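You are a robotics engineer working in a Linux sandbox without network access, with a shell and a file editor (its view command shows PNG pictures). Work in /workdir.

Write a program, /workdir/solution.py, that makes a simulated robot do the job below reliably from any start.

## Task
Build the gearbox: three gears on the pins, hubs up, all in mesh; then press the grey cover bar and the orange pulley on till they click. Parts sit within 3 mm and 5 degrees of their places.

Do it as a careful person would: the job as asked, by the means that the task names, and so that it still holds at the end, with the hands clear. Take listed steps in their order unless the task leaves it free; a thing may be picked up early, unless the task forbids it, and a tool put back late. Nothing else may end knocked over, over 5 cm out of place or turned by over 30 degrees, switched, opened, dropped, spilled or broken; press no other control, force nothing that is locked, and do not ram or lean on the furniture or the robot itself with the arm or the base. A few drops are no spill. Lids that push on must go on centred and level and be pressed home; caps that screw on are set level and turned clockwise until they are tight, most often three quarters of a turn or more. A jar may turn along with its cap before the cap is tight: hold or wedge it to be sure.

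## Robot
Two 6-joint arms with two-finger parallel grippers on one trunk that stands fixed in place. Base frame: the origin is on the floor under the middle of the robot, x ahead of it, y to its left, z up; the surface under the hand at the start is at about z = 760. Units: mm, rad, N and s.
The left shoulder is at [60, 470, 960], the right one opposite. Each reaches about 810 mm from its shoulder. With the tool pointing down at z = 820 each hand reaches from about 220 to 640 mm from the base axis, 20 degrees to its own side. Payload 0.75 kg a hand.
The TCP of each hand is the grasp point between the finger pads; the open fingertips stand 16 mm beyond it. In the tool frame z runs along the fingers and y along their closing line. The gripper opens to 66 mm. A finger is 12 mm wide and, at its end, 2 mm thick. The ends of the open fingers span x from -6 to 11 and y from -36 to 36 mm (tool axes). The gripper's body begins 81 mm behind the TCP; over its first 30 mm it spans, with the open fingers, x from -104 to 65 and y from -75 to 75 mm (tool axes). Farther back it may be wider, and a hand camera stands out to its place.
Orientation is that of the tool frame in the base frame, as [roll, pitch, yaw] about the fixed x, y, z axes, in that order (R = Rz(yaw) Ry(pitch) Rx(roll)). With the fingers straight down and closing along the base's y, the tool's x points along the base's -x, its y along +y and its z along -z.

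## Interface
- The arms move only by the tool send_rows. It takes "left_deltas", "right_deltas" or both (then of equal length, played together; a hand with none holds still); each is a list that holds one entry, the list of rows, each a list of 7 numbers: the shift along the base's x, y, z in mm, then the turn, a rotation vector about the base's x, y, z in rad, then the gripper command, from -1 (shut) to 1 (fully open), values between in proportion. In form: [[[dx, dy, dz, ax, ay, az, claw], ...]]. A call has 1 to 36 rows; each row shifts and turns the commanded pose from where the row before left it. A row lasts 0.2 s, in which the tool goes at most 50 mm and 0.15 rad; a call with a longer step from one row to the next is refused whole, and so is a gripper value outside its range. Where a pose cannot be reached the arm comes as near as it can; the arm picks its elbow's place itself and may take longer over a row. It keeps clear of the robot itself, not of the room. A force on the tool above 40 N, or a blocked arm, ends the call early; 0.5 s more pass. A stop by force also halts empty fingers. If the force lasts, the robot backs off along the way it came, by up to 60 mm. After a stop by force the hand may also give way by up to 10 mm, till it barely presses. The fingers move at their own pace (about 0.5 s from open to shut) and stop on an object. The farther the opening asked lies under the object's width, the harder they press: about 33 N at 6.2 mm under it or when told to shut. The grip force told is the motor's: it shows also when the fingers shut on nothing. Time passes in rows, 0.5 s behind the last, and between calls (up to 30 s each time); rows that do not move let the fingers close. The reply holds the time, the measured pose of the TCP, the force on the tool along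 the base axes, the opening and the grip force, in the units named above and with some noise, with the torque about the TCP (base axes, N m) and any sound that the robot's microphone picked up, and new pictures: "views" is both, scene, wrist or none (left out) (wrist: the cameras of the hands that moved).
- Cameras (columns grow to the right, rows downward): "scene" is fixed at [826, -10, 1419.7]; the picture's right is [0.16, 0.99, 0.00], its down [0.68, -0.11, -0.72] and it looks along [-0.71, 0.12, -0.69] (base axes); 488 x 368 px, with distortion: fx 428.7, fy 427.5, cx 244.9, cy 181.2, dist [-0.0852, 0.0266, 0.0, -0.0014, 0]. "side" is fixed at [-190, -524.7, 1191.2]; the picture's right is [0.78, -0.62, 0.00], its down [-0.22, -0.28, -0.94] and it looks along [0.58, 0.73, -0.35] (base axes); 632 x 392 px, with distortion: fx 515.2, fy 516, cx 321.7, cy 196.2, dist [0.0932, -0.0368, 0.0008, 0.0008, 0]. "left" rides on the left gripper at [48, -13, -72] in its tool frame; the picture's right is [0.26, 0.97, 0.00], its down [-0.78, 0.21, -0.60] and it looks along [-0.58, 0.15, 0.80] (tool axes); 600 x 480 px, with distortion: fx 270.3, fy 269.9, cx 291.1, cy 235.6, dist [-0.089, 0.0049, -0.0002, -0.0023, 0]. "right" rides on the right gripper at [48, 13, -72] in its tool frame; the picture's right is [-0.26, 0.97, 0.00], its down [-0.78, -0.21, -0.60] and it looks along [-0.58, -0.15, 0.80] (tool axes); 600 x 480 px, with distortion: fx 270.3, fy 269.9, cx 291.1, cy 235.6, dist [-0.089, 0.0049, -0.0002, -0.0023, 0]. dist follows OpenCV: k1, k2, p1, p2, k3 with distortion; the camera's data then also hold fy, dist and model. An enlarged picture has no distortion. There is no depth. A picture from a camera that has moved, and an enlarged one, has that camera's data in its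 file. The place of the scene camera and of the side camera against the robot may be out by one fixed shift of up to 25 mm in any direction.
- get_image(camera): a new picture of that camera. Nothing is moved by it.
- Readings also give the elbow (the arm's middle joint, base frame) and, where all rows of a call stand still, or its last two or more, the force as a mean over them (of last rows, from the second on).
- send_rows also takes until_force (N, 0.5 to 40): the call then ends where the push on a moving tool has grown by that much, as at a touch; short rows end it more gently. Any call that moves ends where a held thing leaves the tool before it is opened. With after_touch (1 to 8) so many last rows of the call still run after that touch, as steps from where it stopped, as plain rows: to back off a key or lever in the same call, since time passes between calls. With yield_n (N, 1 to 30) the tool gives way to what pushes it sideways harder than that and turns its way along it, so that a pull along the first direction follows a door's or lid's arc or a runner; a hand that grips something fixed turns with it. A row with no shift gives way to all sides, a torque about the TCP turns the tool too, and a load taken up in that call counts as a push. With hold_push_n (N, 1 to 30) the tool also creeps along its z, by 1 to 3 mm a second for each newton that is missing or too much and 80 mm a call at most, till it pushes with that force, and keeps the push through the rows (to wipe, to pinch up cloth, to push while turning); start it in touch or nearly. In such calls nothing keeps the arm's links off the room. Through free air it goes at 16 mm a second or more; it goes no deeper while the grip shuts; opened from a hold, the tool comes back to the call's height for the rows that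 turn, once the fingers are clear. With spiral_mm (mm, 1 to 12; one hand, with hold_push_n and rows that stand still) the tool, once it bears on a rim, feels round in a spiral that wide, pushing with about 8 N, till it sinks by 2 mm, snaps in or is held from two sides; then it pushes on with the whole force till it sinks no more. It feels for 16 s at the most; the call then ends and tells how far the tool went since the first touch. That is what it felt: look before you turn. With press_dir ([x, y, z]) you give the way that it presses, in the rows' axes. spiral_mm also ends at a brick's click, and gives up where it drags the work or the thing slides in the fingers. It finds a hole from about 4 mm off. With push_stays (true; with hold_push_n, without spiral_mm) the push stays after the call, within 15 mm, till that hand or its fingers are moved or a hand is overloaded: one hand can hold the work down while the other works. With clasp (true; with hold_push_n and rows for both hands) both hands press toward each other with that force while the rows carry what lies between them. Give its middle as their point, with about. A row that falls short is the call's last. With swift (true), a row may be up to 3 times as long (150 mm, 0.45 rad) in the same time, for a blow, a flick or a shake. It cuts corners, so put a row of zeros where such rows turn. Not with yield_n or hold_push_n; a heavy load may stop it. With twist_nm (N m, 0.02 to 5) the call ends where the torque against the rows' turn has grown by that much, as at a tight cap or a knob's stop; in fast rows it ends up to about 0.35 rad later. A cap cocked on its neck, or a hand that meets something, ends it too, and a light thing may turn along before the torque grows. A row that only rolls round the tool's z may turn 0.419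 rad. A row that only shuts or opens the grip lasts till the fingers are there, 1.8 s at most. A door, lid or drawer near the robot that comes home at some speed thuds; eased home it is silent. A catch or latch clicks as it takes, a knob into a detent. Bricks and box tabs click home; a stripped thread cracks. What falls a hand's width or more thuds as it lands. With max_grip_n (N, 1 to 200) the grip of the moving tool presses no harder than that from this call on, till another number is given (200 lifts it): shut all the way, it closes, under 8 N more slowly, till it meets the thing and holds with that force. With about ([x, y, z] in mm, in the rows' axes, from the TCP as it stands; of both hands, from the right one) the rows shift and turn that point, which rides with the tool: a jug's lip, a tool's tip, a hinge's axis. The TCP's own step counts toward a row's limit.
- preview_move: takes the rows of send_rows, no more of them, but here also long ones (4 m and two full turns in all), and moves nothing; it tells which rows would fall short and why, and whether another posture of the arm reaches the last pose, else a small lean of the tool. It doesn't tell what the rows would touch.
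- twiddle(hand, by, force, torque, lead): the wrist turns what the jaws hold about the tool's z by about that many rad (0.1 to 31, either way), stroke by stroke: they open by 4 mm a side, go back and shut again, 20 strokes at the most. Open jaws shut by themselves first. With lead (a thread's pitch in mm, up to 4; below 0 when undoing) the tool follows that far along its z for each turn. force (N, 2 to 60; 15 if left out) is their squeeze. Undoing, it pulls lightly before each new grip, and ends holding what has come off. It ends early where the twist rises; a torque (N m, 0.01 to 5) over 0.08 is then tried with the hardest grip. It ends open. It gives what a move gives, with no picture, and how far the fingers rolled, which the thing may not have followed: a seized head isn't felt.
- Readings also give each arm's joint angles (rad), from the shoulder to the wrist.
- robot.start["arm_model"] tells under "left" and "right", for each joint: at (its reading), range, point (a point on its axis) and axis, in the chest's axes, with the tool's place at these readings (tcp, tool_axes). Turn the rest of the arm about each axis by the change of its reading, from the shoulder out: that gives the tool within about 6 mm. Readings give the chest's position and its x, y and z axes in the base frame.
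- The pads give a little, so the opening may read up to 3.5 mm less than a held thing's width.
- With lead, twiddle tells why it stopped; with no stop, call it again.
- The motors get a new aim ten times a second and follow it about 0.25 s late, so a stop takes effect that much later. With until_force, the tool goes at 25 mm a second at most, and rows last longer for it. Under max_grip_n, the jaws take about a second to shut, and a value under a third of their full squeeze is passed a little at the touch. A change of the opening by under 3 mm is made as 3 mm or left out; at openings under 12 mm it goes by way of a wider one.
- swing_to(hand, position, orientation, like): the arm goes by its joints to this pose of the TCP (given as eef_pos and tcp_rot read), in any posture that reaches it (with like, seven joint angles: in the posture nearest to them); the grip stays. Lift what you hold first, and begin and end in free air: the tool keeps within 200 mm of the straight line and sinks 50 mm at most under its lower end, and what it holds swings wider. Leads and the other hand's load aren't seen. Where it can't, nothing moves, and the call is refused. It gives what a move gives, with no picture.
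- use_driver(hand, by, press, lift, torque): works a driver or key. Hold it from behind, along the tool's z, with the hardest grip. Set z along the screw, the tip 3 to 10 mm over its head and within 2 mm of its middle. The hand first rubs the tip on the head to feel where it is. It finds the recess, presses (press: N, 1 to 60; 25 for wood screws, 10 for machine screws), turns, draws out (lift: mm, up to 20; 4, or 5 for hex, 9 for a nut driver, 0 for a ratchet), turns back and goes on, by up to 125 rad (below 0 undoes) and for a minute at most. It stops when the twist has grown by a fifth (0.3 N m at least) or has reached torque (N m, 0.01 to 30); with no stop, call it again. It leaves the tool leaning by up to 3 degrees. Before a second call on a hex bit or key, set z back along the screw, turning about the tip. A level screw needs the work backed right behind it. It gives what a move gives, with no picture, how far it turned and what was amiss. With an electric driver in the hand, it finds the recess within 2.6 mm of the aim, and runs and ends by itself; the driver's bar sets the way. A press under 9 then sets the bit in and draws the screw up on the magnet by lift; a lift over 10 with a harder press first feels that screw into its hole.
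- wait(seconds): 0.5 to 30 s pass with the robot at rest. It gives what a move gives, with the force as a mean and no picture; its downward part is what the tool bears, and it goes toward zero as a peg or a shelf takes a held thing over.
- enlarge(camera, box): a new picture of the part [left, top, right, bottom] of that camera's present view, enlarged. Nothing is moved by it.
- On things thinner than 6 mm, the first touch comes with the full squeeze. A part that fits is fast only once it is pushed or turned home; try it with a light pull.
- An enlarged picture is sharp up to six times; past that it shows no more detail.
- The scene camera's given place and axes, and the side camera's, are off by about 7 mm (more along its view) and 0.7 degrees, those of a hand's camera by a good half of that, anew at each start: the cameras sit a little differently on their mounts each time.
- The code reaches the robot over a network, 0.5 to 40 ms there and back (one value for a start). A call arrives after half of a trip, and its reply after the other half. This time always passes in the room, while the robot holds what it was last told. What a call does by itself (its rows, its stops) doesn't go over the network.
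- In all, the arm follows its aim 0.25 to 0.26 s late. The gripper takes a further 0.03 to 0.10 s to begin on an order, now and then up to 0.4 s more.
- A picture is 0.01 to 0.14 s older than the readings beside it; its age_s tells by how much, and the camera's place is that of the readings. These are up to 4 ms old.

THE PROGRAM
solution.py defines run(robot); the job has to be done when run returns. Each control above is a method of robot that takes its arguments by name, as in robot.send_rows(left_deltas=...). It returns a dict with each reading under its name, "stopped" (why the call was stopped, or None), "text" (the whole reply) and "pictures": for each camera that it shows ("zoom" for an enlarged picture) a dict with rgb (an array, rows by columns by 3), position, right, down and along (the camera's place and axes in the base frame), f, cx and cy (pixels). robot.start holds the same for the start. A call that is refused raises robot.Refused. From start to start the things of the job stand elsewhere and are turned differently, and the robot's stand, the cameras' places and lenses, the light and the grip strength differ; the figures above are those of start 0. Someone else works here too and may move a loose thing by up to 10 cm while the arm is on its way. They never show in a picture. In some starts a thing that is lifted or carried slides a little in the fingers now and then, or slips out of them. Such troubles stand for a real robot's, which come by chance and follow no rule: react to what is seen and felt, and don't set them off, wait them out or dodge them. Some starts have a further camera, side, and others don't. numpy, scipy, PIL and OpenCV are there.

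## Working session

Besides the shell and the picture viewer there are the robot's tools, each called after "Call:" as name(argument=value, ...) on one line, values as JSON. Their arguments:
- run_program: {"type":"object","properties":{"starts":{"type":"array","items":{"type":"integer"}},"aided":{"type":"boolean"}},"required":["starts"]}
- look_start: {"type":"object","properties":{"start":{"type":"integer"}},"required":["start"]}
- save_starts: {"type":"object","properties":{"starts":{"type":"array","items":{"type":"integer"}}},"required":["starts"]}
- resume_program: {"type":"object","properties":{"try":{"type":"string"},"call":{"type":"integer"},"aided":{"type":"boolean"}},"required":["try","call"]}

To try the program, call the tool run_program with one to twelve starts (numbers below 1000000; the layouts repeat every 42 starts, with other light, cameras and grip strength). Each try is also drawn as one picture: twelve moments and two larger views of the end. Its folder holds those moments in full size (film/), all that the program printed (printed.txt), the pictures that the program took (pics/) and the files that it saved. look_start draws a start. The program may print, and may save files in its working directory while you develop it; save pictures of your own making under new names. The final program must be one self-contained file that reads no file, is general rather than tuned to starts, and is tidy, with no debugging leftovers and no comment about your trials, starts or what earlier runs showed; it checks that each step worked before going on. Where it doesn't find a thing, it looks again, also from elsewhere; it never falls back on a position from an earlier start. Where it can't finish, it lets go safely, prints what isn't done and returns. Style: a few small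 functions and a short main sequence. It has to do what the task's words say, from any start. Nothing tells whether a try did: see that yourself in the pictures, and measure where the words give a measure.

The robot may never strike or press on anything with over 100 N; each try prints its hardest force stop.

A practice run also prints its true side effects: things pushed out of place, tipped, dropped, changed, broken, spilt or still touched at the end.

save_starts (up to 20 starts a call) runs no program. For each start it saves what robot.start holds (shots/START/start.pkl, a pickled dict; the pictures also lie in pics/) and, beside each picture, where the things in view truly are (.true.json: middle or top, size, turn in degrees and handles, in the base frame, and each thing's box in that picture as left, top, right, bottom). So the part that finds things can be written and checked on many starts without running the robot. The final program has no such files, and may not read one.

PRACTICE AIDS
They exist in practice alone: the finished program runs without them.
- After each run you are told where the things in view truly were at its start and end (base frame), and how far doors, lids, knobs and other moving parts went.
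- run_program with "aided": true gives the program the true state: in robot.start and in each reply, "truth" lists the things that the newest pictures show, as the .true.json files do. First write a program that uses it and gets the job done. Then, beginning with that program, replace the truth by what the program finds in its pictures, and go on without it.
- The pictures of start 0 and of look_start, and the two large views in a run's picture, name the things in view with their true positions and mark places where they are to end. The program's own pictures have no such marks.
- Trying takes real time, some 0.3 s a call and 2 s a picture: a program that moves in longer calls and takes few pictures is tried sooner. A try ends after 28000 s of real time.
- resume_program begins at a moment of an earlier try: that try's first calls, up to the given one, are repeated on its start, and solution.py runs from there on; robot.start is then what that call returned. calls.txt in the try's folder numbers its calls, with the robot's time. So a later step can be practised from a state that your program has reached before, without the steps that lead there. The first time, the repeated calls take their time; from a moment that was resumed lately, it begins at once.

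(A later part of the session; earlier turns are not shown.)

```bash
cd /workdir && cat src/c_vision.py
```

```text
# ---------------------------------------------------------------- vision

class View:
    """One picture without distortion, its camera's pose and the bodies that stand in the way."""

    def __init__(self, picture):
        self.f = np.array([picture['f'], picture.get('fy', picture['f'])])
        self.c = np.array([picture['cx'], picture['cy']])
        rgb = np.ascontiguousarray(picture['rgb'])
        if 'dist' in picture:
            K = np.array([[self.f[0], 0, self.c[0]], [0, self.f[1], self.c[1]], [0, 0, 1]])
            rgb = cv2.undistort(rgb, K, np.array(picture['dist'], float))
        self.image = cv2.GaussianBlur(rgb.astype(np.float32), (0, 0), 0.7)
        self.size = np.array(rgb.shape[1::-1])
        axes = Rotation.from_matrix(np.array([picture[k] for k in ('right', 'down', 'along')]).T)
        self.pose = pose(picture['position'], axes.as_rotvec())
        self.blockers = []

    @property
    def eye(self):
        return self.pose[:3, 3]

    def pixels(self, points):
        local = apply(inv(self.pose), points)
        return local[..., :2] / np.maximum(local[..., 2:], 1) * self.f + self.c

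    def colours(self, pixels):
        grid = pixels.reshape(len(pixels), -1, 2).clip(-9, 9999).astype(np.float32)
        found = cv2.remap(self.image, grid, None, cv2.INTER_LINEAR, borderMode=cv2.BORDER_REPLICATE)
        return found.reshape(pixels.shape[:-1] + (3,))

    def shows(self, points):
        pixels = self.pixels(points)
        inside = ((pixels > 3) & (pixels < self.size - 4)).all(-1)
        return inside & ~hidden(self.eye, points, self.blockers, 0.8)

    def grain(self, point):
        """The size of a pixel at this point, in mm."""
        return max(apply(inv(self.pose), point)[2], 20) / self.f[0]


def variant(view, shape, T, yaw, depth, tilt):
    """T turned, moved along the line of sight by a fraction of its distance, and tilted."""
    centre = apply(T, (0, 0, shape.face))
    sight = centre - view.eye
    return pose(sight * depth) @ about(centre, unit(np.cross(sight, T[:3, 2])) * tilt) @ T @ flat(yaw=yaw)


def scan(view, shape, T, span, step, options, outlines, count):
    """Slides the shape's outline in each of its variants over the plane of its top face, within
    span of T, and returns the best matches as pairs of the shifted T and the variant's options."""
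    plane = T @ flat(z=shape.face)
    eye = apply(inv(plane), view.eye)
    half = int((1.2 * shape.radius + (0.5 if shape.teeth and step < 1 else 25)) / step)
    reach = (np.broadcast_to(span, 2) / step).astype(int)
    x, y = np.meshgrid(*[np.arange(-r - half, r + half + 1) * step for r in reach])
    points = apply(plane, np.dstack([x, y, 0 * x]))
    colours = cv2.GaussianBlur(view.colours(view.pixels(points)), (0, 0), 1.0)
    slope = np.array(np.gradient(colours @ shape.tint)) / (colours.mean(2) + 30)
    slope *= cv2.erode(view.shows(points).astype(np.uint8), np.ones((3, 3))) / (norm(slope, axis=0) + 0.03)
    inflow = -(np.gradient(slope[0], axis=0) + np.gradient(slope[1], axis=1)).astype(np.float32)
    best, which = -np.ones(2 * reach[::-1] + 1), np.zeros(2 * reach[::-1] + 1, int)
    for i, option in enumerate(options):
        guess = variant(view, shape, T, *option)
        mask = np.zeros((2 * half + 1, 2 * half + 1), np.uint8)
        for corners in outlines:
            ray = apply(inv(plane) @ guess, corners) - eye
            polygon = (((eye - ray * eye[2] / ray[:, 2:])[:, :2] / step + half) * 16).astype(np.int32)
            convex = np.ptp(corners[:, 2]) > 0
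            cv2.fillPoly(mask, [cv2.convexHull(polygon) if convex else polygon], 255, cv2.LINE_8, 4)
        mask = cv2.GaussianBlur(mask.astype(np.float32) / 255, (0, 0), 0.6)
        score = cv2.matchTemplate(inflow, mask, cv2.TM_CCORR) / (norm(np.gradient(mask), axis=0).sum() + 1)
        which[score > best] = i
        best = np.maximum(best, score)
    found = []
    for _ in range(count):
        row, col = np.unravel_index(best.argmax(), best.shape)
        shift = plane[:3, :2] @ ((col, row) - reach) * step
        found.append((pose(shift) @ T, options[which[row, col]]))
        gap = 8 if step > 1 else 3
        best[max(row - gap, 0):row + gap + 1, max(col - gap, 0):col + gap + 1] = -1
    return found


def spot(camera, shape, T, span, swing=np.pi / 2, plausible=lambda guess: True):
    """Yields likely poses of a shape that lies in T's plane, within span and swing of it, the best first."""
    yaws = [0] if shape.round else np.arange(-swing, swing, 0.07)
    options = list(itertools.product(yaws, (-0.06, 0, 0.06), [0]))
    outlines = [solid.corners for solid in shape.solids]
    found = scan(camera.view(), shape, T, span, 2.0 if shape.round else 3.0, options, outlines, 40)
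    yield from itertools.islice(filter(plausible, (G @ flat(yaw=option[0]) for G, option in found)), 5)


def match(view, T, edges, reach):
    """For each edge point, the plane through the eye that holds the nearest like edge, and a weight."""
    points = apply(T, edges[:, :3])
    uv = view.pixels(points)
    along = unit(view.pixels(points + 0.1 * edges[:, 3:6] @ T[:3, :3].T) - uv)
    out = along[:, ::-1] * (1, -1)
    out *= np.sign(((view.pixels(points + 0.1 * edges[:, 6:9] @ T[:3, :3].T) - uv) * out).sum(1))[:, None]
    k = int(reach / view.grain(points.mean(0))) + 2
    steps = np.arange(-k - 2.0, k + 3)
    strip = uv[:, None, None] + steps[:, None, None] * out[:, None, None] + np.c_[[-1, 0, 1]] * along[:, None, None]
    profile = view.colours(strip).mean(2)
    change = (profile[:, :-2] - profile[:, 2:]) / (profile.mean((1, 2), keepdims=True) + 60)
    cue = edges[:, None, 9:]
    answer = np.where(cue.any(2), (change * cue).sum(2), norm(change, axis=2) / 1.7)
    i = (answer[:, 1:-1] * (1 - 0.5 * (steps[2:-2] / k) ** 2)).argmax(1)
    before, peak, after = (answer[np.arange(len(i)), i + d] for d in range(3))
    offset = i - k + np.clip(0.5 * (before - after) / np.minimum(before - 2 * peak + after, -1e-6), -0.5, 0.5)
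    seen = (uv + offset[:, None] * out - view.c) / view.f
    planes = unit(np.c_[out, -(out * seen).sum(1)]) @ view.pose[:3, :3].T
    return planes, np.clip((peak - 0.015) / 0.05, 0, 1) * (peak >= np.maximum(before, after))


def fit(view, edges_of, T, reaches, stiffness):
    """Draws the pose T onto the picture's edges, against a stiffness of its turn about each axis.
    Returns it with the share of the edges that agree."""
    first, quality, hold = T, 0.0, np.r_[stiffness, [0.01] * 3]
    for k, reach in enumerate(reaches):
        if k % 3 == 0:
            edges = edges_of(apply(inv(T), view.eye))
            edges = edges[view.shows(apply(T, edges[:, :3]))]
        if len(edges) < 30:
            return T, 0.0
        planes, weight = match(view, T, edges, reach)
        grain = view.grain(T[:3, 3])
        for _ in range(4):
            points = apply(T, edges[:, :3])
            centre = points.mean(0)
            miss = (planes * (points - view.eye)).sum(1)
            w = weight / (1 + (miss / max(reach / 4, grain / 2)) ** 2)
            J = np.c_[np.cross(points - centre, planes) / 50, planes]
            drift = np.r_[50 * turn_of(T @ inv(first)), 0, 0, 0]
            d = -np.linalg.solve(J.T @ (J * w[:, None]) + np.diag(hold), J.T @ (w * miss) + hold * drift)
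            T = pose(d[3:]) @ about(centre, d[:3] / 50) @ T
        quality = ((np.abs(miss) < 0.12 + 0.7 * grain) & (weight > 0.3)).sum() / (len(edges) + 5)
    strayed = norm(turn_of(T @ inv(first))) > 0.3 or norm(T[:3, 3] - first[:3, 3]) > 0.25 * norm(first[:3, 3] - view.eye)
    return (first, 0.0) if strayed else (T, quality)


def best(results):
    return max(results, key=lambda result: result[1])


def track(view, shape, T, slack, steadiness=0.02):
    """Refines a pose that is known to within slack (mm); steadiness is the trust in its tilt."""
    reaches = [r for r in (8, 6, 4, 3, 2, 1.5, 1) if r <= slack] + [0.7, 0.5, 0.3]
    return fit(view, shape.edges, T, reaches, (steadiness, steadiness, 0.02))


def hunt(view, shape, T, span, steadiness=0.02):
    """Refines the pose of a long thing that may be out by span (mm) across the line of sight."""
    shifts = itertools.product(np.arange(-span, span + 1, 7), repeat=2)
    rough = best(track(view, shape, pose(view.pose[:3, :2] @ shift) @ T, 6, max(steadiness, 0.2)) for shift in shifts)
    return best([rough] + [track(view, shape, rough[0] @ flat(x), 3, steadiness) for x in (-5, 0, 5)])


def measure(view, shape, T):
    """Refines a rough pose, which may be off by some mm and, for a long thing, end for end."""
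    if not shape.round:
        return best(hunt(view, shape, T @ flat(yaw=yaw), 7) for yaw in (0, np.pi))
    yaws, step, outline = [0], 0.6, shape.corners
    if shape.teeth:
        corners = tooth_outline(shape.teeth)
        yaws, step = np.arange(4) * np.pi / 2 / shape.teeth, 0.35
        outline = np.c_[corners.real, corners.imag, shape.face + 0 * corners.real]
    options = list(itertools.product(yaws, np.arange(-0.09, 0.1, 0.03), (-0.06, 0, 0.06)))
    return best(track(view, shape, variant(view, shape, G, *option), 1 if shape.teeth else 1.5)
                for G, option in scan(view, shape, T, 7, step, options, [outline], 3))


def find(camera, shape, *guesses):
    """Looks closely at these lists of guesses in turn; returns the shape's pose or None."""
    found = None, 0.52
    for guess in itertools.chain(*guesses):
        found = best([found, measure(camera.zoom(apply(guess, shape.corners), 14), shape, guess)])
        if found[1] > 0.64:
            break
    return found[0]


def follow(view, shape, T, steadiness=0.02):
    """The pose of a thing that was at T a moment ago."""
    found = track(view, shape, T, 1.5, steadiness)
    if found[1] < 0.68:
        found = best([found, measure(view, shape, T) if shape.round else hunt(view, shape, T, 14, steadiness)])
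    if found[1] < 0.45:
        raise Trouble(f'the {shape.name} is not where it was')
    return found[0]


class BenchMap:
    """Where a view shows the bare bench, and how its near edge runs."""

    def __init__(self, view):
        y, x = np.meshgrid(np.arange(-450.0, 450, 3), np.arange(120.0, 650, 3))
        points = np.dstack([x, y, TABLE + 0 * x])
        colours = cv2.GaussianBlur(view.colours(view.pixels(points)), (0, 0), 1.0)
        light = colours.mean(2)
        hue = colours / (light[..., None] + 1)
        middle = (abs(x - 400) < 90) & (abs(y) < 250)
        bare = view.shows(points) & (light > 0.5 * np.median(light[middle]))
        bare &= norm(hue - np.median(hue[middle], axis=0), axis=2) < 0.2
        bare = cv2.morphologyEx(bare.astype(np.uint8), cv2.MORPH_OPEN, np.ones((9, 9)))
        _, patches = cv2.connectedComponents(bare)
        bare &= patches == np.bincount(patches[bare > 0], minlength=1).argmax()
        self.slope, self.edge = siegelslopes(x[bare.argmax(0), 0][50:250], y[0, 50:250])
        self.gaps = 3 * cv2.distanceTransform(bare, cv2.DIST_L2, 5)

    def inside(self, T):
        """How far a pose lies behind the near edge."""
        return T[0, 3] - self.edge - self.slope * T[1, 3]

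    def room(self, points):
        """How far these points are from anything that is not bare bench."""
        cells = ((points[:, :2] - (120, -450)) / 3).clip(0, np.array(self.gaps.shape) - 1).astype(int)
        return self.gaps[cells[:, 0], cells[:, 1]].min()
```

```bash
cd /workdir && cat src/d_arm.py src/e_plan.py
```

```text
# ---------------------------------------------------------------- arms

def aim(position, yaw, lean):
    """The hand's pose with its camera behind it as it faces yaw, the fingertips leaning ahead."""
    return pose(position, (0, 0, yaw)) @ pose(turn=(0, np.pi - lean, 0))


def heading(T):
    return np.arctan2(-T[0, 1], T[1, 1])


def raised(T, height):
    return flat(z=height) @ T


def difference(A, B):
    """The shift and the turn that take A to B."""
    return np.r_[B[:3, 3] - A[:3, 3], turn_of(B @ inv(A))]


def nudged(T, change):
    return pose(change[:3]) @ about(T[:3, 3], change[3:]) @ T


def between(A, B, count):
    """So many even steps from A, the last of which is B."""
    return [nudged(A, difference(A, B) * k / count) for k in range(1, count + 1)]


class Camera:
    """A camera that stands fixed, `shift` away from where it is said to be."""

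    def __init__(self, robot, name):
        self.robot, self.name = robot, name
        self.first = robot.start['pictures'][name]
        self.lens = View(self.first)
        self.shift = np.zeros(3)

    def place(self):
        return pose(self.shift) @ self.lens.pose

    def develop(self, picture):
        view = View(picture)
        view.pose = pose(self.shift) @ view.pose
        return view

    def view(self):
        return self.develop(self.robot.get_image(camera=self.name)['pictures'][self.name])

    def zoom(self, points, margin):
        """An enlarged view of these points."""
        local = apply(inv(self.place()), points)
        xy = (local[:, :2] / np.maximum(local[:, 2:], 10)).clip(-1.3, 1.3)
        uv = xy * (1 + self.first.get('dist', [0])[0] * (xy ** 2).sum(1, keepdims=True)) * self.lens.f + self.lens.c
        pad = margin * self.lens.f[0] / max(local[:, 2].mean(), 50)
        low = np.clip(uv.min(0) - pad, 0, self.lens.size - 60)
        high = np.clip(uv.max(0) + pad, low + 59, self.lens.size - 1)
        reply = self.robot.enlarge(camera=self.name, box=[int(v) for v in (*low, *high)])
        return self.develop(reply['pictures']['zoom'])


class Hand(Camera):
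    """An arm with its gripper and camera.

    The readings are out by `skew` and `lift`, which the pictures reveal. The soft joints come to
    rest off their command by `slack`. `load` is the part that is held, at `held` in the hand's frame.
    """

    def __init__(self, robot, name):
        super().__init__(robot, name)
        self.shoulder = np.add(robot.start['chest position'], robot.start['arm_model'][name]['point'][1])
        self.side = np.sign(self.shoulder[1])
        self.tip = pose((3.5, 0, 16.5))
        self.skew, self.lift, self.slack = np.zeros(3), 0.0, np.zeros(6)
        self.claw, self.load, self.held = 1.0, None, None
        self.read(robot.start)
        self.command = self.tool
        self.mount = inv(self.tool) @ self.lens.pose

    def read(self, reply):
        turn = Rotation.from_euler('xyz', reply[self.name + '_tcp_rot']).as_rotvec()
        self.tool = pose(reply[self.name + '_eef_pos'], turn)
        self.width = reply[self.name + '_width']
        self.force = np.array(reply[self.name + '_contact_force'])
        return reply

    @property
    def pose(self):
        return nudged(self.tool @ self.tip, (0, 0, self.lift, *self.skew))

    @property
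    def lean(self):
        return np.arcsin(flat(yaw=heading(self.pose))[:3, 0] @ self.pose[:3, 2])

    def place(self):
        return self.pose @ inv(self.tip) @ self.mount

    def bodies(self):
        return [(self.pose, fingers(self.width) + [GRIPPER])]

    def develop(self, picture):
        view = View(picture)
        self.tool = view.pose @ inv(self.mount)
        view.pose = self.place()
        view.blockers = self.blockers(self.pose)
        return view

    def blockers(self, T):
        return [(T, fingers(self.width))] + ([(T @ self.held, self.load.solids)] if self.load else [])

    def unseen(self, T, marks, bodies=()):
        """The share of these points that the camera would not show with the hand at T."""
        view = copy.copy(self.lens)
        view.pose, view.blockers = T @ inv(self.tip) @ self.mount, self.blockers(T) + list(bodies)
        return 1 - view.shows(marks).mean()

    def level(self, T):
        """Corrects the readings by a thing that is known to lie on the bench; returns its new pose."""
        seen = inv(self.pose) @ T
        self.skew += np.cross(T[:3, 2], UP)
        self.lift += TABLE - (self.pose @ seen)[2, 3]
        return self.pose @ seen

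    def bearing(self, point):
        return np.arctan2(*(point - self.shoulder)[1::-1])

    def command_for(self, goal):
        return nudged(goal, self.slack - (0, 0, self.lift, *self.skew)) @ inv(self.tip)

    def send(self, rows, **manner):
        for first in range(0, len(rows), 36):
            part = [[float(v) for v in (*row, self.claw)] for row in rows[first:first + 36]]
            reply = self.read(self.robot.send_rows(**{self.name + '_deltas': [part]}, **manner))
            if reply['stopped'] or 'out of reach' in reply['text']:
                self.command = self.command_for(self.pose)
                break
        if self.load and self.width < self.load.grip - 6:
            part, self.load = self.load, None
            raise Trouble(f'the {part.name} is not in the hand')
        return reply

    def move(self, *goals, step=30.0):
        """Goes through these poses in straight lines, by at most step (mm) a row."""
        return self.steer([self.command_for(goal) for goal in goals], step)

    def rise(self, height, step=8.0):
        """Goes straight up or down from the last command."""
        return self.steer([raised(self.command, height)], step)

    def steer(self, commands, step):
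        rows = []
        for goal in commands:
            change = difference(self.command, goal)
            for left in range(int(max(norm(change[:3]) / step, norm(change[3:]) / 0.12)) + 1, 0, -1):
                row = difference(self.command, goal) / left
                rows.append(np.r_[row[:3].round(1), np.radians(np.degrees(row[3:]).round(2))])
                self.command = nudged(self.command, rows[-1])
        return self.send(rows)

    def open(self, width):
        self.claw = float(np.clip(width / 33 - 1, -1, 1))
        return self.send([np.zeros(6)] * 2)

    def push(self, force, **manner):
        return self.send([np.zeros(6)] * 12, hold_push_n=force, press_dir=[0, 0, -1], **manner)

    def ease(self):
        """Takes off what is left of a push."""
        for _ in range(8):
            if self.force[2] < 6:
                break
            self.rise(0.6 * self.force[2], 4)
        self.command = self.command_for(self.pose)

    def learn(self, goal, gain=1.0):
        """Takes in how far the hand has come to rest from the goal that it was sent to."""
        self.slack += gain * difference(self.pose, goal)

    def land(self, goal, height=20.0):
        """Comes down on the goal with every joint turning slowly and the same way each time, so
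        that the joints' friction leaves the same offset and a correction carries over."""
        over = raised(goal, height)
        ahead = flat(yaw=self.bearing(goal[:3, 3]))[:3, 0]
        aside = about(self.shoulder, 0.025 * UP) @ pose(-14 * ahead) @ over
        aside = about(apply(aside, (0, 0, -216)), -0.03 * (ahead + UP)) @ aside
        return self.move(over, over, aside, aside, *between(aside, over, 10), *between(over, goal, 10))

    def travel(self, goal, height=TABLE + 115):
        """Goes up, across and down to the goal, rolling the way that the wrist can."""
        start = raised(self.pose, max(height - self.pose[2, 3], 0))
        end = raised(goal, max(height - goal[2, 3], 0))
        roll = [wrap(heading(T) - self.bearing(T[:3, 3])) for T in (start, end)]
        swing = roll[1] - roll[0] + self.bearing(end[:3, 3]) - self.bearing(start[:3, 3])
        path = between(start, about(end[:3, 3], -swing * UP) @ end, 6)
        return self.move(start, start, *[about(T[:3, 3], swing * k / 6 * UP) @ T for k, T in enumerate(path, 1)], goal)

    def park(self, y=370):
        goal = aim((260, y * self.side, 980), -0.5 * self.side, max(self.lean, 0) if self.load else 0)
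        if norm(difference(self.pose, goal)[:3]) > 30:
            self.travel(goal)

    def effort(self, T, reach=582):
        """How awkward this pose is for the arm; infinite where it is out of reach."""
        wrist = apply(T, (0, 0, -216))
        span, bearing = norm(wrist - self.shoulder), self.bearing(wrist)
        if not 200 < span < reach:
            return np.inf
        slope = np.arcsin((wrist - self.shoulder)[2] / span) - np.arccos((span ** 2 + 300 ** 2 - 306 ** 2) / (600 * span))
        bend = np.arccos(flat(yaw=bearing)[:3, 0] @ T[:3, 2] * np.cos(slope) + T[2, 2] * np.sin(slope))
        roll = abs(wrap(heading(T) - self.bearing(T[:3, 3])))
        if not 0.35 < bend < 2.0 or roll > 2.5:
            return np.inf
        return max(span - 535, 0) / 20 + 0.5 * roll + 2 * np.arccos(-T[2, 2].clip(-1, 1))

    def find_fingertips(self):
        """Measures where the camera sees the open fingers, against more backgrounds if need be."""
        self.open(66)
        brightest = 0
        for y in (370, 290, 450, 210):
            self.park(y)
            view = self.view()
            view.image = brightest = np.maximum(brightest, view.image)
            view.blockers = []
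            starts = [self.pose @ pose((x, 0, z)) for x, z in itertools.product((0, -5, 5), (0, -7, 7))]
            fits = [fit(view, lambda eye: finger_edges(eye, self.width), T, (8, 6, 4, 3, 2, 1, 1), [1e6] * 3) for T in starts]
            T, quality = best(fits)
            if quality > 0.85:
                break
        if quality < 0.6:
            raise Trouble(f'the {self.name} camera does not show the fingers')
        self.tip = self.tip @ pose((inv(self.pose) @ T)[:3, 3])
        log('fingers', y, round(quality, 2), self.tip[:3, 3].round(1))

    def grip(self, part, T):
        """Shuts on the part at T, which comes to the middle between the fingers."""
        self.load, self.held = part, inv(self.pose) @ T
        self.held[1, 3] = 0
        self.open(0)

    def let_go(self, by):
        part, self.load = self.load, None
        self.open(part.grip + by)
        self.rise(40)

    def see_load(self):
        """Measures anew where the held part sits between the fingers."""
        view = self.zoom(apply(self.pose @ self.held, self.load.corners), 5)
        view.blockers.pop()
        self.held = inv(self.pose) @ follow(view, self.load, self.pose @ self.held)

    def carrying(self, T, facing):
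        """The hand's pose that has its load at T; a round load is turned so that the hand faces as asked."""
        goal = T @ inv(self.held)
        return about(T[:3, 3], UP * wrap(facing - heading(goal))) @ goal if self.load.round else goal

    def placing(self, T, bodies=()):
        """The least effort of having the load at T, and the way that the hand then faces."""
        goals = [self.carrying(T, self.bearing(T[:3, 3]) + turn) for turn in TURNS]
        points = hand_points(self.load.grip + 16)
        return min((self.effort(goal, 595) + crowding(apply(goal, points), bodies), heading(goal)) for goal in goals)


# ---------------------------------------------------------------- planning

Grasp = namedtuple('Grasp', 'effort hand lean facing')
TURNS = np.array([0, 0.5, -0.5, 1, -1, 1.5, -1.5])
LEANS = (-0.2, -0.1, 0.0, 0.1, 0.2, 0.3, 0.4, 0.5)


def grasp_pose(part, T, lean, facing):
    """The hand's pose on a part at T: round its hub or its sides, just above the surface below."""
    if not part.round:
        facing += wrap(yaw_of(T) - facing, np.pi)
    return aim(T[:3, 3] + UP * (1.5 + 5 * abs(np.sin(lean)) + (part.face if part.teeth else 0)), facing, lean)


def hand_points(width):
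    """Points on the fingers, the camera and the gripper's body, in the hand's frame."""
    rods = [np.linspace(low, high, 8) for f in fingers(width) for low, high in zip(f.corners[:4], f.corners[4:])]
    camera = itertools.product((30, 45, 62), range(-40, 41, 10), [-75])
    body = itertools.product(range(-107, 63, 13), range(-75, 76, 15), [-97])
    return np.vstack(rods + [list(camera), list(body)])


def clearance(points, bodies):
    return min((solid.distance(apply(inv(T), points)).min() for T, solids in bodies for solid in solids), default=np.inf)


def crowding(points, bodies):
    """The effort that the bodies near these points add; infinite where they would be hit."""
    gap = clearance(points, bodies)
    return max(18 - gap, 0) / 4 if gap > 3 else np.inf


def grasps(hand, part, T, lean, bodies=()):
    """The ways in which a hand with this lean can be on a part at T, clear of the bodies."""
    if part.round:
        facings = hand.bearing(T[:3, 3]) + TURNS
    else:
        facings = yaw_of(T) + np.array([0, np.pi])
    points = hand_points(part.grip + 16)
    found = []
    for facing in facings:
        goal = grasp_pose(part, T, lean, facing)
        effort = hand.effort(goal)
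        if effort < np.inf:
            effort += crowding(apply(goal, points), bodies)
        found.append(Grasp(effort, hand, lean, facing))
    return found


def best_carry(hands, part, start, end, bodies, seated):
    """The easiest way for one hand to take a part from start to end: its effort and both grasps."""
    ways = []
    for hand, lean in itertools.product(hands, LEANS):
        lasts = grasps(hand, part, end, lean, () if seated else bodies)
        if min(grasp.effort for grasp in lasts) < np.inf:
            firsts = grasps(hand, part, start, lean, bodies)
            pairs = itertools.product(firsts, lasts) if part.round else zip(firsts, lasts)
            ways += [(first.effort + last.effort, first, last) for first, last in pairs]
    return min(ways, key=lambda way: way[0], default=(np.inf, None, None))


def viewpoint(hand, shape, T, lean, facing):
    """Where the hand, with this lean and facing, has a near and full view of a thing at T."""
    size = np.abs(shape.corners).max(0) + 12
    marks = apply(T, list(itertools.product(*np.outer(size[:2], np.linspace(-1, 1, 5)), [shape.face])))
    ways = []
    for x, y, back in itertools.product((-15, 5, 25, 45), range(-120, 121, 30), range(90, 251, 20)):
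        goal = aim(T[:3, 3] + UP * shape.face, facing, lean) @ pose((x, y, -back))
        if goal[2, 3] > TABLE + 115:
            cost = min(hand.effort(goal, 595), 20) + back / 50 + abs(y) / 100
            ways.append((cost + 10 * hand.unseen(goal, marks), goal))
    return min(ways, key=lambda way: way[0])[1]


def lookout_pose(hand, origin, bodies):
    """Where the hand has a near view of both ends of the base from the side, well clear of the bodies."""
    target, points = apply(origin, (0, 0, 55)), hand_points(66)
    marks = apply(origin, list(itertools.product((-90, -60, 60, 90), (-30, 30), (25, 65, 105))))
    ways = []
    for turn, lean, x, back in itertools.product(np.arange(-5, 6) / 5, (0.4, 0.55, 0.7), (-10, 15), range(150, 331, 30)):
        goal = aim(target, hand.bearing(target) + turn, lean) @ pose((x, 0, -back))
        effort = hand.effort(goal)
        if effort < np.inf and clearance(apply(goal, points), bodies + [STAND]) > 45:
            askew = np.cos(heading(goal) - yaw_of(origin)) ** 2
            ways.append((effort + back / 40 + 3 * askew + 12 * hand.unseen(goal, marks, bodies), goal))
    if not ways:
        raise Trouble('the other hand cannot get a view of the base')
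    return min(ways, key=lambda way: way[0])[1]
```

```bash
cd /workdir && cat src/f_task.py src/x_dbg.py src/x_r.py
```

```text
# ---------------------------------------------------------------- the job

class Job:
    """The robot's hands and cameras, and where the things were last seen."""

    def __init__(self, robot):
        self.scene = Camera(robot, 'scene')
        self.hands = [Hand(robot, 'left'), Hand(robot, 'right')]
        self.base, self.origin = Base(), None
        self.loose, self.bench, self.lookout = {}, None, None

    @property
    def holder(self):
        return next((hand for hand in self.hands if hand.load), None)

    def bodies(self, but):
        others = [(T, part.solids) for part, T in self.loose.items() if part is not but]
        return [STAND, (self.origin, self.base.solids)] + others

    # ---- looking

    def inspect(self, hand, shape, T, lean, facing, span=50, swing=0.21):
        """Looks at a thing from close by and returns its pose as this hand measures it."""
        hand.travel(viewpoint(hand, shape, T, lean, facing))
        found = find(hand, shape, spot(hand, shape, T, span, swing))
        if found is None:
            raise Trouble(f'the {shape.name} is not where it was')
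        return hand.level(found)

    def glance(self, shape, T, **bounds):
        """Inspects a thing with the empty hand that gets there most easily."""
        ways = [(hand.effort(aim(T[:3, 3] + 90 * UP, hand.bearing(T[:3, 3]), lean)), hand, lean)
                for hand in self.hands if not hand.load for lean in LEANS[2:] + (0.65, 0.8)]
        effort, hand, lean = min(ways, key=lambda way: way[0])
        if effort == np.inf:
            raise Trouble(f'the {shape.name} is out of reach')
        self.park(but=hand)
        return self.inspect(hand, shape, T, lean, hand.bearing(T[:3, 3]), **bounds)

    def search(self, shape, last, needed):
        """Looks for a thing with the scene camera and, if it is needed now, with the hands' cameras."""
        anywhere = spot(self.scene, shape, flat(400, 0, TABLE), (220, 400), plausible=lambda T: self.bench.inside(T) > 18)
        found = find(self.scene, shape, [] if last is None else [last], anywhere)
        for y, x in itertools.product((0, -160, 160, -320, 320), (330, 480)):
            if found is None and needed:
                with suppress(Trouble):
                    found = self.glance(shape, flat(x, y, TABLE), span=95, swing=np.pi / 2)
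        if found is None and needed:
            raise Trouble(f'the {shape.name} is nowhere to be seen')
        return found

    def survey(self, wanted):
        """Finds the base and the loose parts anew, with the arms out of the way."""
        self.park()
        self.bench = BenchMap(self.scene.view())
        first = self.origin is None
        self.origin = self.search(self.base, self.origin, True)
        if first:
            self.scene.shift += self.glance(self.base, self.origin)[:3, 3] - self.origin[:3, 3]
            return self.survey(wanted)
        lying = [part for part in PARTS if part not in self.base.parts and all(part is not hand.load for hand in self.hands)]
        places = {part: self.search(part, self.loose.get(part), part is wanted) for part in lying}
        self.loose = {part: on_bench(T) for part, T in places.items() if T is not None}
        self.origin = on_bench(self.origin)

    def post_lookout(self, hand):
        """Brings the other hand to where it sees the base under the part that this hand holds."""
        other = next(other for other in self.hands if other is not hand)
        other.open(66)
        other.travel(lookout_pose(other, self.origin, hand.bodies()))
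        found = find(other, self.base, spot(other, self.base, self.origin, 50, 0.21))
        if found is None:
            raise Trouble('the base is not where it was')
        self.lookout = other, other.level(found)

    def watch(self, hand):
        """Measures the held part and the base; returns the part's pose against its seat."""
        hand.see_load()
        T = hand.pose @ hand.held
        if self.lookout:
            other, origin = self.lookout
            across = origin @ inv(self.origin)
            view = other.zoom(np.vstack([apply(origin, self.base.corners), apply(across @ T, hand.load.corners)]), 8)
            view.blockers += [(across @ B, solids) for B, solids in hand.bodies()]
            seen = follow(view, hand.load, across @ T, 0.3)
            view.blockers.append((seen, hand.load.solids))
            self.lookout = other, follow(view, self.base, upright(origin), 2.7)
            self.origin = T @ inv(seen) @ self.lookout[1]
        else:
            view = hand.zoom(apply(self.origin, self.base.corners), 3)
            self.origin = follow(view, self.base, upright(self.origin), 2.7)
        rel = inv(self.origin @ hand.load.seat) @ hand.pose @ hand.held
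        log('watch', hand, self, rel)
        return rel

    # ---- handling

    def park(self, but=None):
        self.lookout = None
        for hand in self.hands:
            if hand is not but:
                hand.park()

    def free_spots(self, part):
        """Poses in which the part could lie on the bare bench between the arms, well spread."""
        spots = []
        for x, y in itertools.product(range(250, 440, 15), range(-210, 211, 15)):
            for yaw in [0] if part.round else np.arange(12) * np.pi / 6:
                T = flat(x, y, TABLE, yaw)
                points = apply(T, part.solids[0].corners[::2] * 0.95 if part.round else np.outer(range(-80, 81, 16), (1, 0, 0)))
                room = min(self.bench.room(points), 40) - (0 if part.round else 12)
                if room > 18:
                    spots.append((min(room, clearance(points, self.bodies(part)) - 12), T))
        chosen = []
        for room, T in sorted(spots, key=lambda spot: abs(spot[1][1, 3]) / 40 - spot[0]):
            if room > 12 and all(norm(T[:2, 3] - S[:2, 3]) > 50 or abs(wrap(yaw_of(T) - yaw_of(S))) > 0.3 for S in chosen):
                chosen.append(T)
        return chosen[:12 if part.round else 48]

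    def onward(self, part, T):
        return best_carry(self.hands, part, T, self.origin @ part.seat, self.bodies(part), True)

    def choose_grasp(self, part):
        """The grasp for taking the part to its seat or, failing that, to a spot from which it can be."""
        effort, grasp, _ = self.onward(part, self.loose[part])
        if effort == np.inf:
            ways = [(best_carry(self.hands, part, self.loose[part], T, self.bodies(part), False), T) for T in self.free_spots(part)]
            ways = [(way[0] + min(self.onward(part, T)[0], 50), way[1]) for way, T in ways if way[0] < np.inf]
            if not ways:
                raise Trouble(f'the {part.name} is out of reach')
            grasp = min(ways, key=lambda way: way[0])[1]
        return grasp

    def pick(self, part):
        _, hand, lean, facing = self.choose_grasp(part)
        log('plan', part.name, hand.name, lean, round(wrap(facing - hand.bearing(self.loose[part][:3, 3])), 1))
        hand.open(66)
        T = self.inspect(hand, part, self.loose[part], lean, facing)
        hand.open(part.grip + 16)
        for height in (part.height + 12, 6, 0, 0, 0, 0):
            goal = raised(grasp_pose(part, T, lean, facing), height)
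            hand.land(goal, max(TABLE + part.height + 22 - goal[2, 3], 18))
            T = hand.level(follow(hand.zoom(apply(T, part.corners), 8), part, T))
            hand.learn(goal, 1.0 if height else 0.7)
            miss = (inv(grasp_pose(part, T, lean, facing)) @ hand.pose)[:3, 3]
            log('pick', height, miss.round(1), hand.force)
            if (abs(miss) < (1.5, 2.5, 1.3)).all():
                break
        if (abs(miss) > (3, 4.5, 2.5)).any():
            raise Trouble(f'the hand does not settle on the {part.name}')
        hand.grip(part, T)
        hand.rise(30)
        hand.see_load()
        return hand

    def put_aside(self, hand):
        """Lays the held part on a free spot from which it is easy to take to its seat."""
        part = hand.load
        ways = [(*hand.placing(T, self.bodies(part)), T) for T in self.free_spots(part)]
        ways = [(effort + min(self.onward(part, T)[0], 50), facing, T) for effort, facing, T in ways if effort < np.inf]
        if not ways:
            raise Trouble(f'there is no room to lay down the {part.name}')
        _, facing, T = min(ways, key=lambda way: way[0])
        log('aside', show(T))
        hand.travel(hand.carrying(raised(T, 60), facing))
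        hand.see_load()
        goal = hand.carrying(raised(T, 22), facing)
        hand.land(goal)
        hand.learn(goal)
        hand.move(hand.carrying(raised(T, -7), facing), step=2)
        log('down', show(hand.pose @ hand.held), hand.force)
        hand.let_go(16)

    def set_on(self, hand, facing):
        """Lines the held part up over its pins and brings it down on them."""
        part = hand.load
        clear = 8 + (BLUE.seat[2, 3] + BLUE.height - part.seat[2, 3] if part is BAR else part.entry)

        def goal_at(height):
            return hand.carrying(self.origin @ raised(part.seat, height), facing)

        hand.travel(goal_at(clear + 20))
        if part is BAR:
            self.post_lookout(hand)
        self.watch(hand)
        for _ in range(4):
            for extra in (8, 0, 0, 0, 0):
                goal = goal_at(clear + extra)
                hand.land(goal)
                rel = self.watch(hand)
                hand.learn(goal, 1.0 if extra else 0.8)
                if not extra and norm(rel[:2, 3]) < 1.5 and abs(rel[2, 3] - clear) < 3:
                    break
            hand.land(goal_at(part.entry - 5), clear - part.entry + 12)
            if self.lower(hand):
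                return
            hand.ease()
            hand.rise(clear + 20 - self.watch(hand)[2, 3])
            self.watch(hand)
        raise Trouble(f'the {part.name} does not find its pins')

    def lower(self, hand):
        """Slides the part down its pins, feeling round for the way where it bears on a tip or an edge."""
        gap, snags = self.watch(hand)[2, 3], 0
        while gap > 2.5 and snags < 3:
            before = gap
            if hand.force[2] < 6:
                hand.rise(-min(gap, 15), 2)
            else:
                hand.push(10, spiral_mm=4)
            gap = self.watch(hand)[2, 3]
            snags += gap > before - 1
        return gap <= 2.5

    def press(self, hand):
        """Presses the held part down until it clicks."""
        for force in (22, 30, 30):
            reply = hand.push(force)
            log('press', force, hand.force)
            if any(sound in reply.get('heard', '') for sound in ('snap', 'click')):
                return hand.ease()
        hand.ease()
        raise Trouble(f'the {hand.load.name} does not click')

    def mount(self, hand, facing):
        part = hand.load
        self.origin = self.inspect(hand, self.base, self.origin, hand.lean, facing)
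        self.set_on(hand, facing)
        if not part.teeth:
            self.press(hand)
        log('rest', hand.force)
        lean = hand.lean
        hand.let_go(8)
        self.base = Base(self.base.parts + (part,))
        hand.open(66)
        self.origin = self.inspect(hand, self.base, self.origin, lean, facing)
        T = self.origin @ part.seat
        T = follow(hand.zoom(apply(T, part.corners), 14), part, T)
        log('placed', part.name, show(inv(self.origin @ part.seat) @ T))

    def fit_part(self, part):
        for _ in range(5):
            try:
                self.survey(part)
                hand = self.holder or self.pick(part)
                effort, facing = hand.placing(self.origin @ part.seat)
                if effort < np.inf:
                    return self.mount(hand, facing)
                self.put_aside(hand)
            except Trouble as trouble:
                log('trouble:', trouble)
                if not isinstance(trouble, Trouble) or STOP:
                    raise
        raise Trouble(f'the {part.name} is not on')


def run(robot):
    job = Job(robot)
    debug_start(robot, job)
    try:
        for hand in job.hands:
            hand.find_fingertips()
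        for part in PARTS[len(job.base.parts):]:
            job.fit_part(part)
    except Trouble as trouble:
        print('not done:', trouble)
        return
    job.park()


import pickle
np.set_printoptions(suppress=True,linewidth=200,precision=2)
BASE=Base();NAMES={'gearbox base':BASE,'white gear':WHITE,'red gear':RED,'blue gear':BLUE,'cover bar':BAR,'pulley':PULLEY}
def truths(o): return {NAMES[t['name']]:flat(*t['centre'][:2],t['foot_top_z'][0],np.radians(t['yaw'])) for t in o.get('truth',[]) if t['name'] in NAMES}
_n=[0]
def snap(view,items,text='',sc=1.3):
    im=cv2.resize(view.image[:,:,::-1].clip(0,255).astype(np.uint8),None,fx=sc,fy=sc,interpolation=cv2.INTER_CUBIC)
    def P(p):return tuple(int(x) for x in ((np.clip(p,-3000,3000)+.5)*sc-.5)*16)
    for T,sol in view.blockers:
        for s in sol:cv2.polylines(im,[cv2.convexHull(np.array([P(p) for p in view.pixels(apply(T,s.corners))]))],True,(255,255,0),1,cv2.LINE_AA,4)
    for sh,T in items:
        eye=apply(inv(T),view.eye);E=sh.edges(eye);E=E[view.shows(apply(T,E[:,:3]))]
        if len(E)==0:continue
        pl,w=match(view,T,E,.3);W=apply(T,E[:,:3]);ok=(np.abs((pl*(W-view.eye)).sum(1))<.12+.7*view.grain(T[:3,3]))&(w>.3)
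        for p,o in zip(view.pixels(W),ok):cv2.circle(im,P(p),14,(0,255,0) if o else (255,0,255),-1,cv2.LINE_AA,4)
    cv2.putText(im,text,(4,36),0,.55,(0,255,255),1)
    cv2.imwrite(f'd{_n[0]:03d}.jpg',im);_n[0]+=1
def show(T): return f'{T[:3,3]} {np.degrees(turn_of(T))}'
def tail(o):
    L=[l for l in o['text'].split('\n') if not l.startswith(('left','right','chest','t:','stops so far')) and l.strip()]
    return ' / '.join(L).replace('; the commanded pose is now the measured one','').replace('(the readings are from after the stop)','')[:260]

STOP=False
_q=[];_G={}
def log(kind,*a):
    if kind=='watch':
        hand,job,rel=a;B=job.origin;r=flat(yaw=yaw_of(B)-hand.bearing(B[:3,3]))[:3,:3]@rel[:3,3]
        a=('rel',r.round(1),np.degrees(rel[:2,2]).round(1),f'yaw {np.degrees(yaw_of(rel)):.1f} F',hand.force)
        t,b=_G.get(hand.load.name),_G.get('gearbox base')
        if t and b:
            e=np.array(t['centre'])-UP*t['size'][2]/2-apply(flat(*b['centre'][:2],760,np.radians(b['yaw']))@hand.load.seat,(0,0,0))
            a+=('true',(flat(yaw=-hand.bearing(B[:3,3]))[:3,:3]@e).round(1),t['tilt'])
    with open('log.txt','a') as f:print(f'c{_G["calls"]} #{_n[0]-1}',kind,*a,'q',' '.join(f'{q:.2f}' for q in _q[-8:]),file=f)
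    if kind in('trouble:','heard'):print(f'c{_G["calls"]} #{_n[0]-1}',*a)
    _q.clear()
def keep(view,shape,T0,T,q,kind):
    pickle.dump(dict(jpg=cv2.imencode('.jpg',view.raw,[1,97])[1],f=view.f,c=view.c,pose=view.pose,blockers=[(B,[s.corners for s in S]) for B,S in view.blockers],name=shape.name,parts=len(getattr(shape,'parts',())),T0=T0,T=T,q=q,kind=kind),open(f'k{_n[0]:03d}.pkl','wb'))
    snap(view,[(shape,T)],f'{kind} {shape.name} {q:.2f}',1);_q.append(q)
_init=View.__init__
def _vinit(s,p):
    _init(s,p);s.raw=np.ascontiguousarray(p['rgb'])
    if 'dist' in p:s.raw=cv2.undistort(s.raw,np.array([[s.f[0],0,s.c[0]],[0,s.f[1],s.c[1]],[0,0,1]]),np.array(p['dist'],float))
View.__init__=_vinit
_measure,_follow=measure,follow
def measure(view,shape,T):
    r=_measure(view,shape,T)
    if not _G.get('in'):keep(view,shape,T,*r,'measure')
    return r
def follow(view,shape,T,*a):
    _G['in']=1
    try:r=_follow(view,shape,T,*a);keep(view,shape,T,r,fit(view,shape.edges,r,[.3],[100]*3)[1],'follow');return r
    except Trouble:keep(view,shape,T,T,0,'lost');raise
    finally:_G['in']=0
def debug_start(robot,job):
    _G['calls']=0
    class P:
        start=robot.start;Refused=robot.Refused
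        def __getattr__(s,k):
            def f(**kw):
                _G['calls']+=1;o=getattr(robot,k)(**kw)
                for t in o.get('truth',[]):_G[t['name']]=t
                if k=='send_rows' and tail(o):log('heard' if 'heard' in o or 'limit' in o['text'] else 'said',tail(o))
                return o
            return f
    for c in [job.scene]+job.hands:c.robot=P()

RESUME=None
_run=run;_Job=Job
def run(robot):
    global Job
    if 'arm_model' not in robot.start or RESUME is not None:
        st=dict(robot.start);st['pictures']={c:robot.get_image(camera=c)['pictures'][c] for c in('scene','left','right')}
        st['arm_model']={h:{'point':[0,[60,y,0]]} for h,y in(('left',470),('right',-470))};st['chest position']=[0,0,960]
        class R:
            start=st;Refused=robot.Refused
            def __getattr__(s,k):return getattr(robot,k)
        def Job(r):
            j=_Job(r);j.base=Base(PARTS[:RESUME]);return j
        return _run(R())
    return _run(robot)
RESUME=3;STOP=True
```

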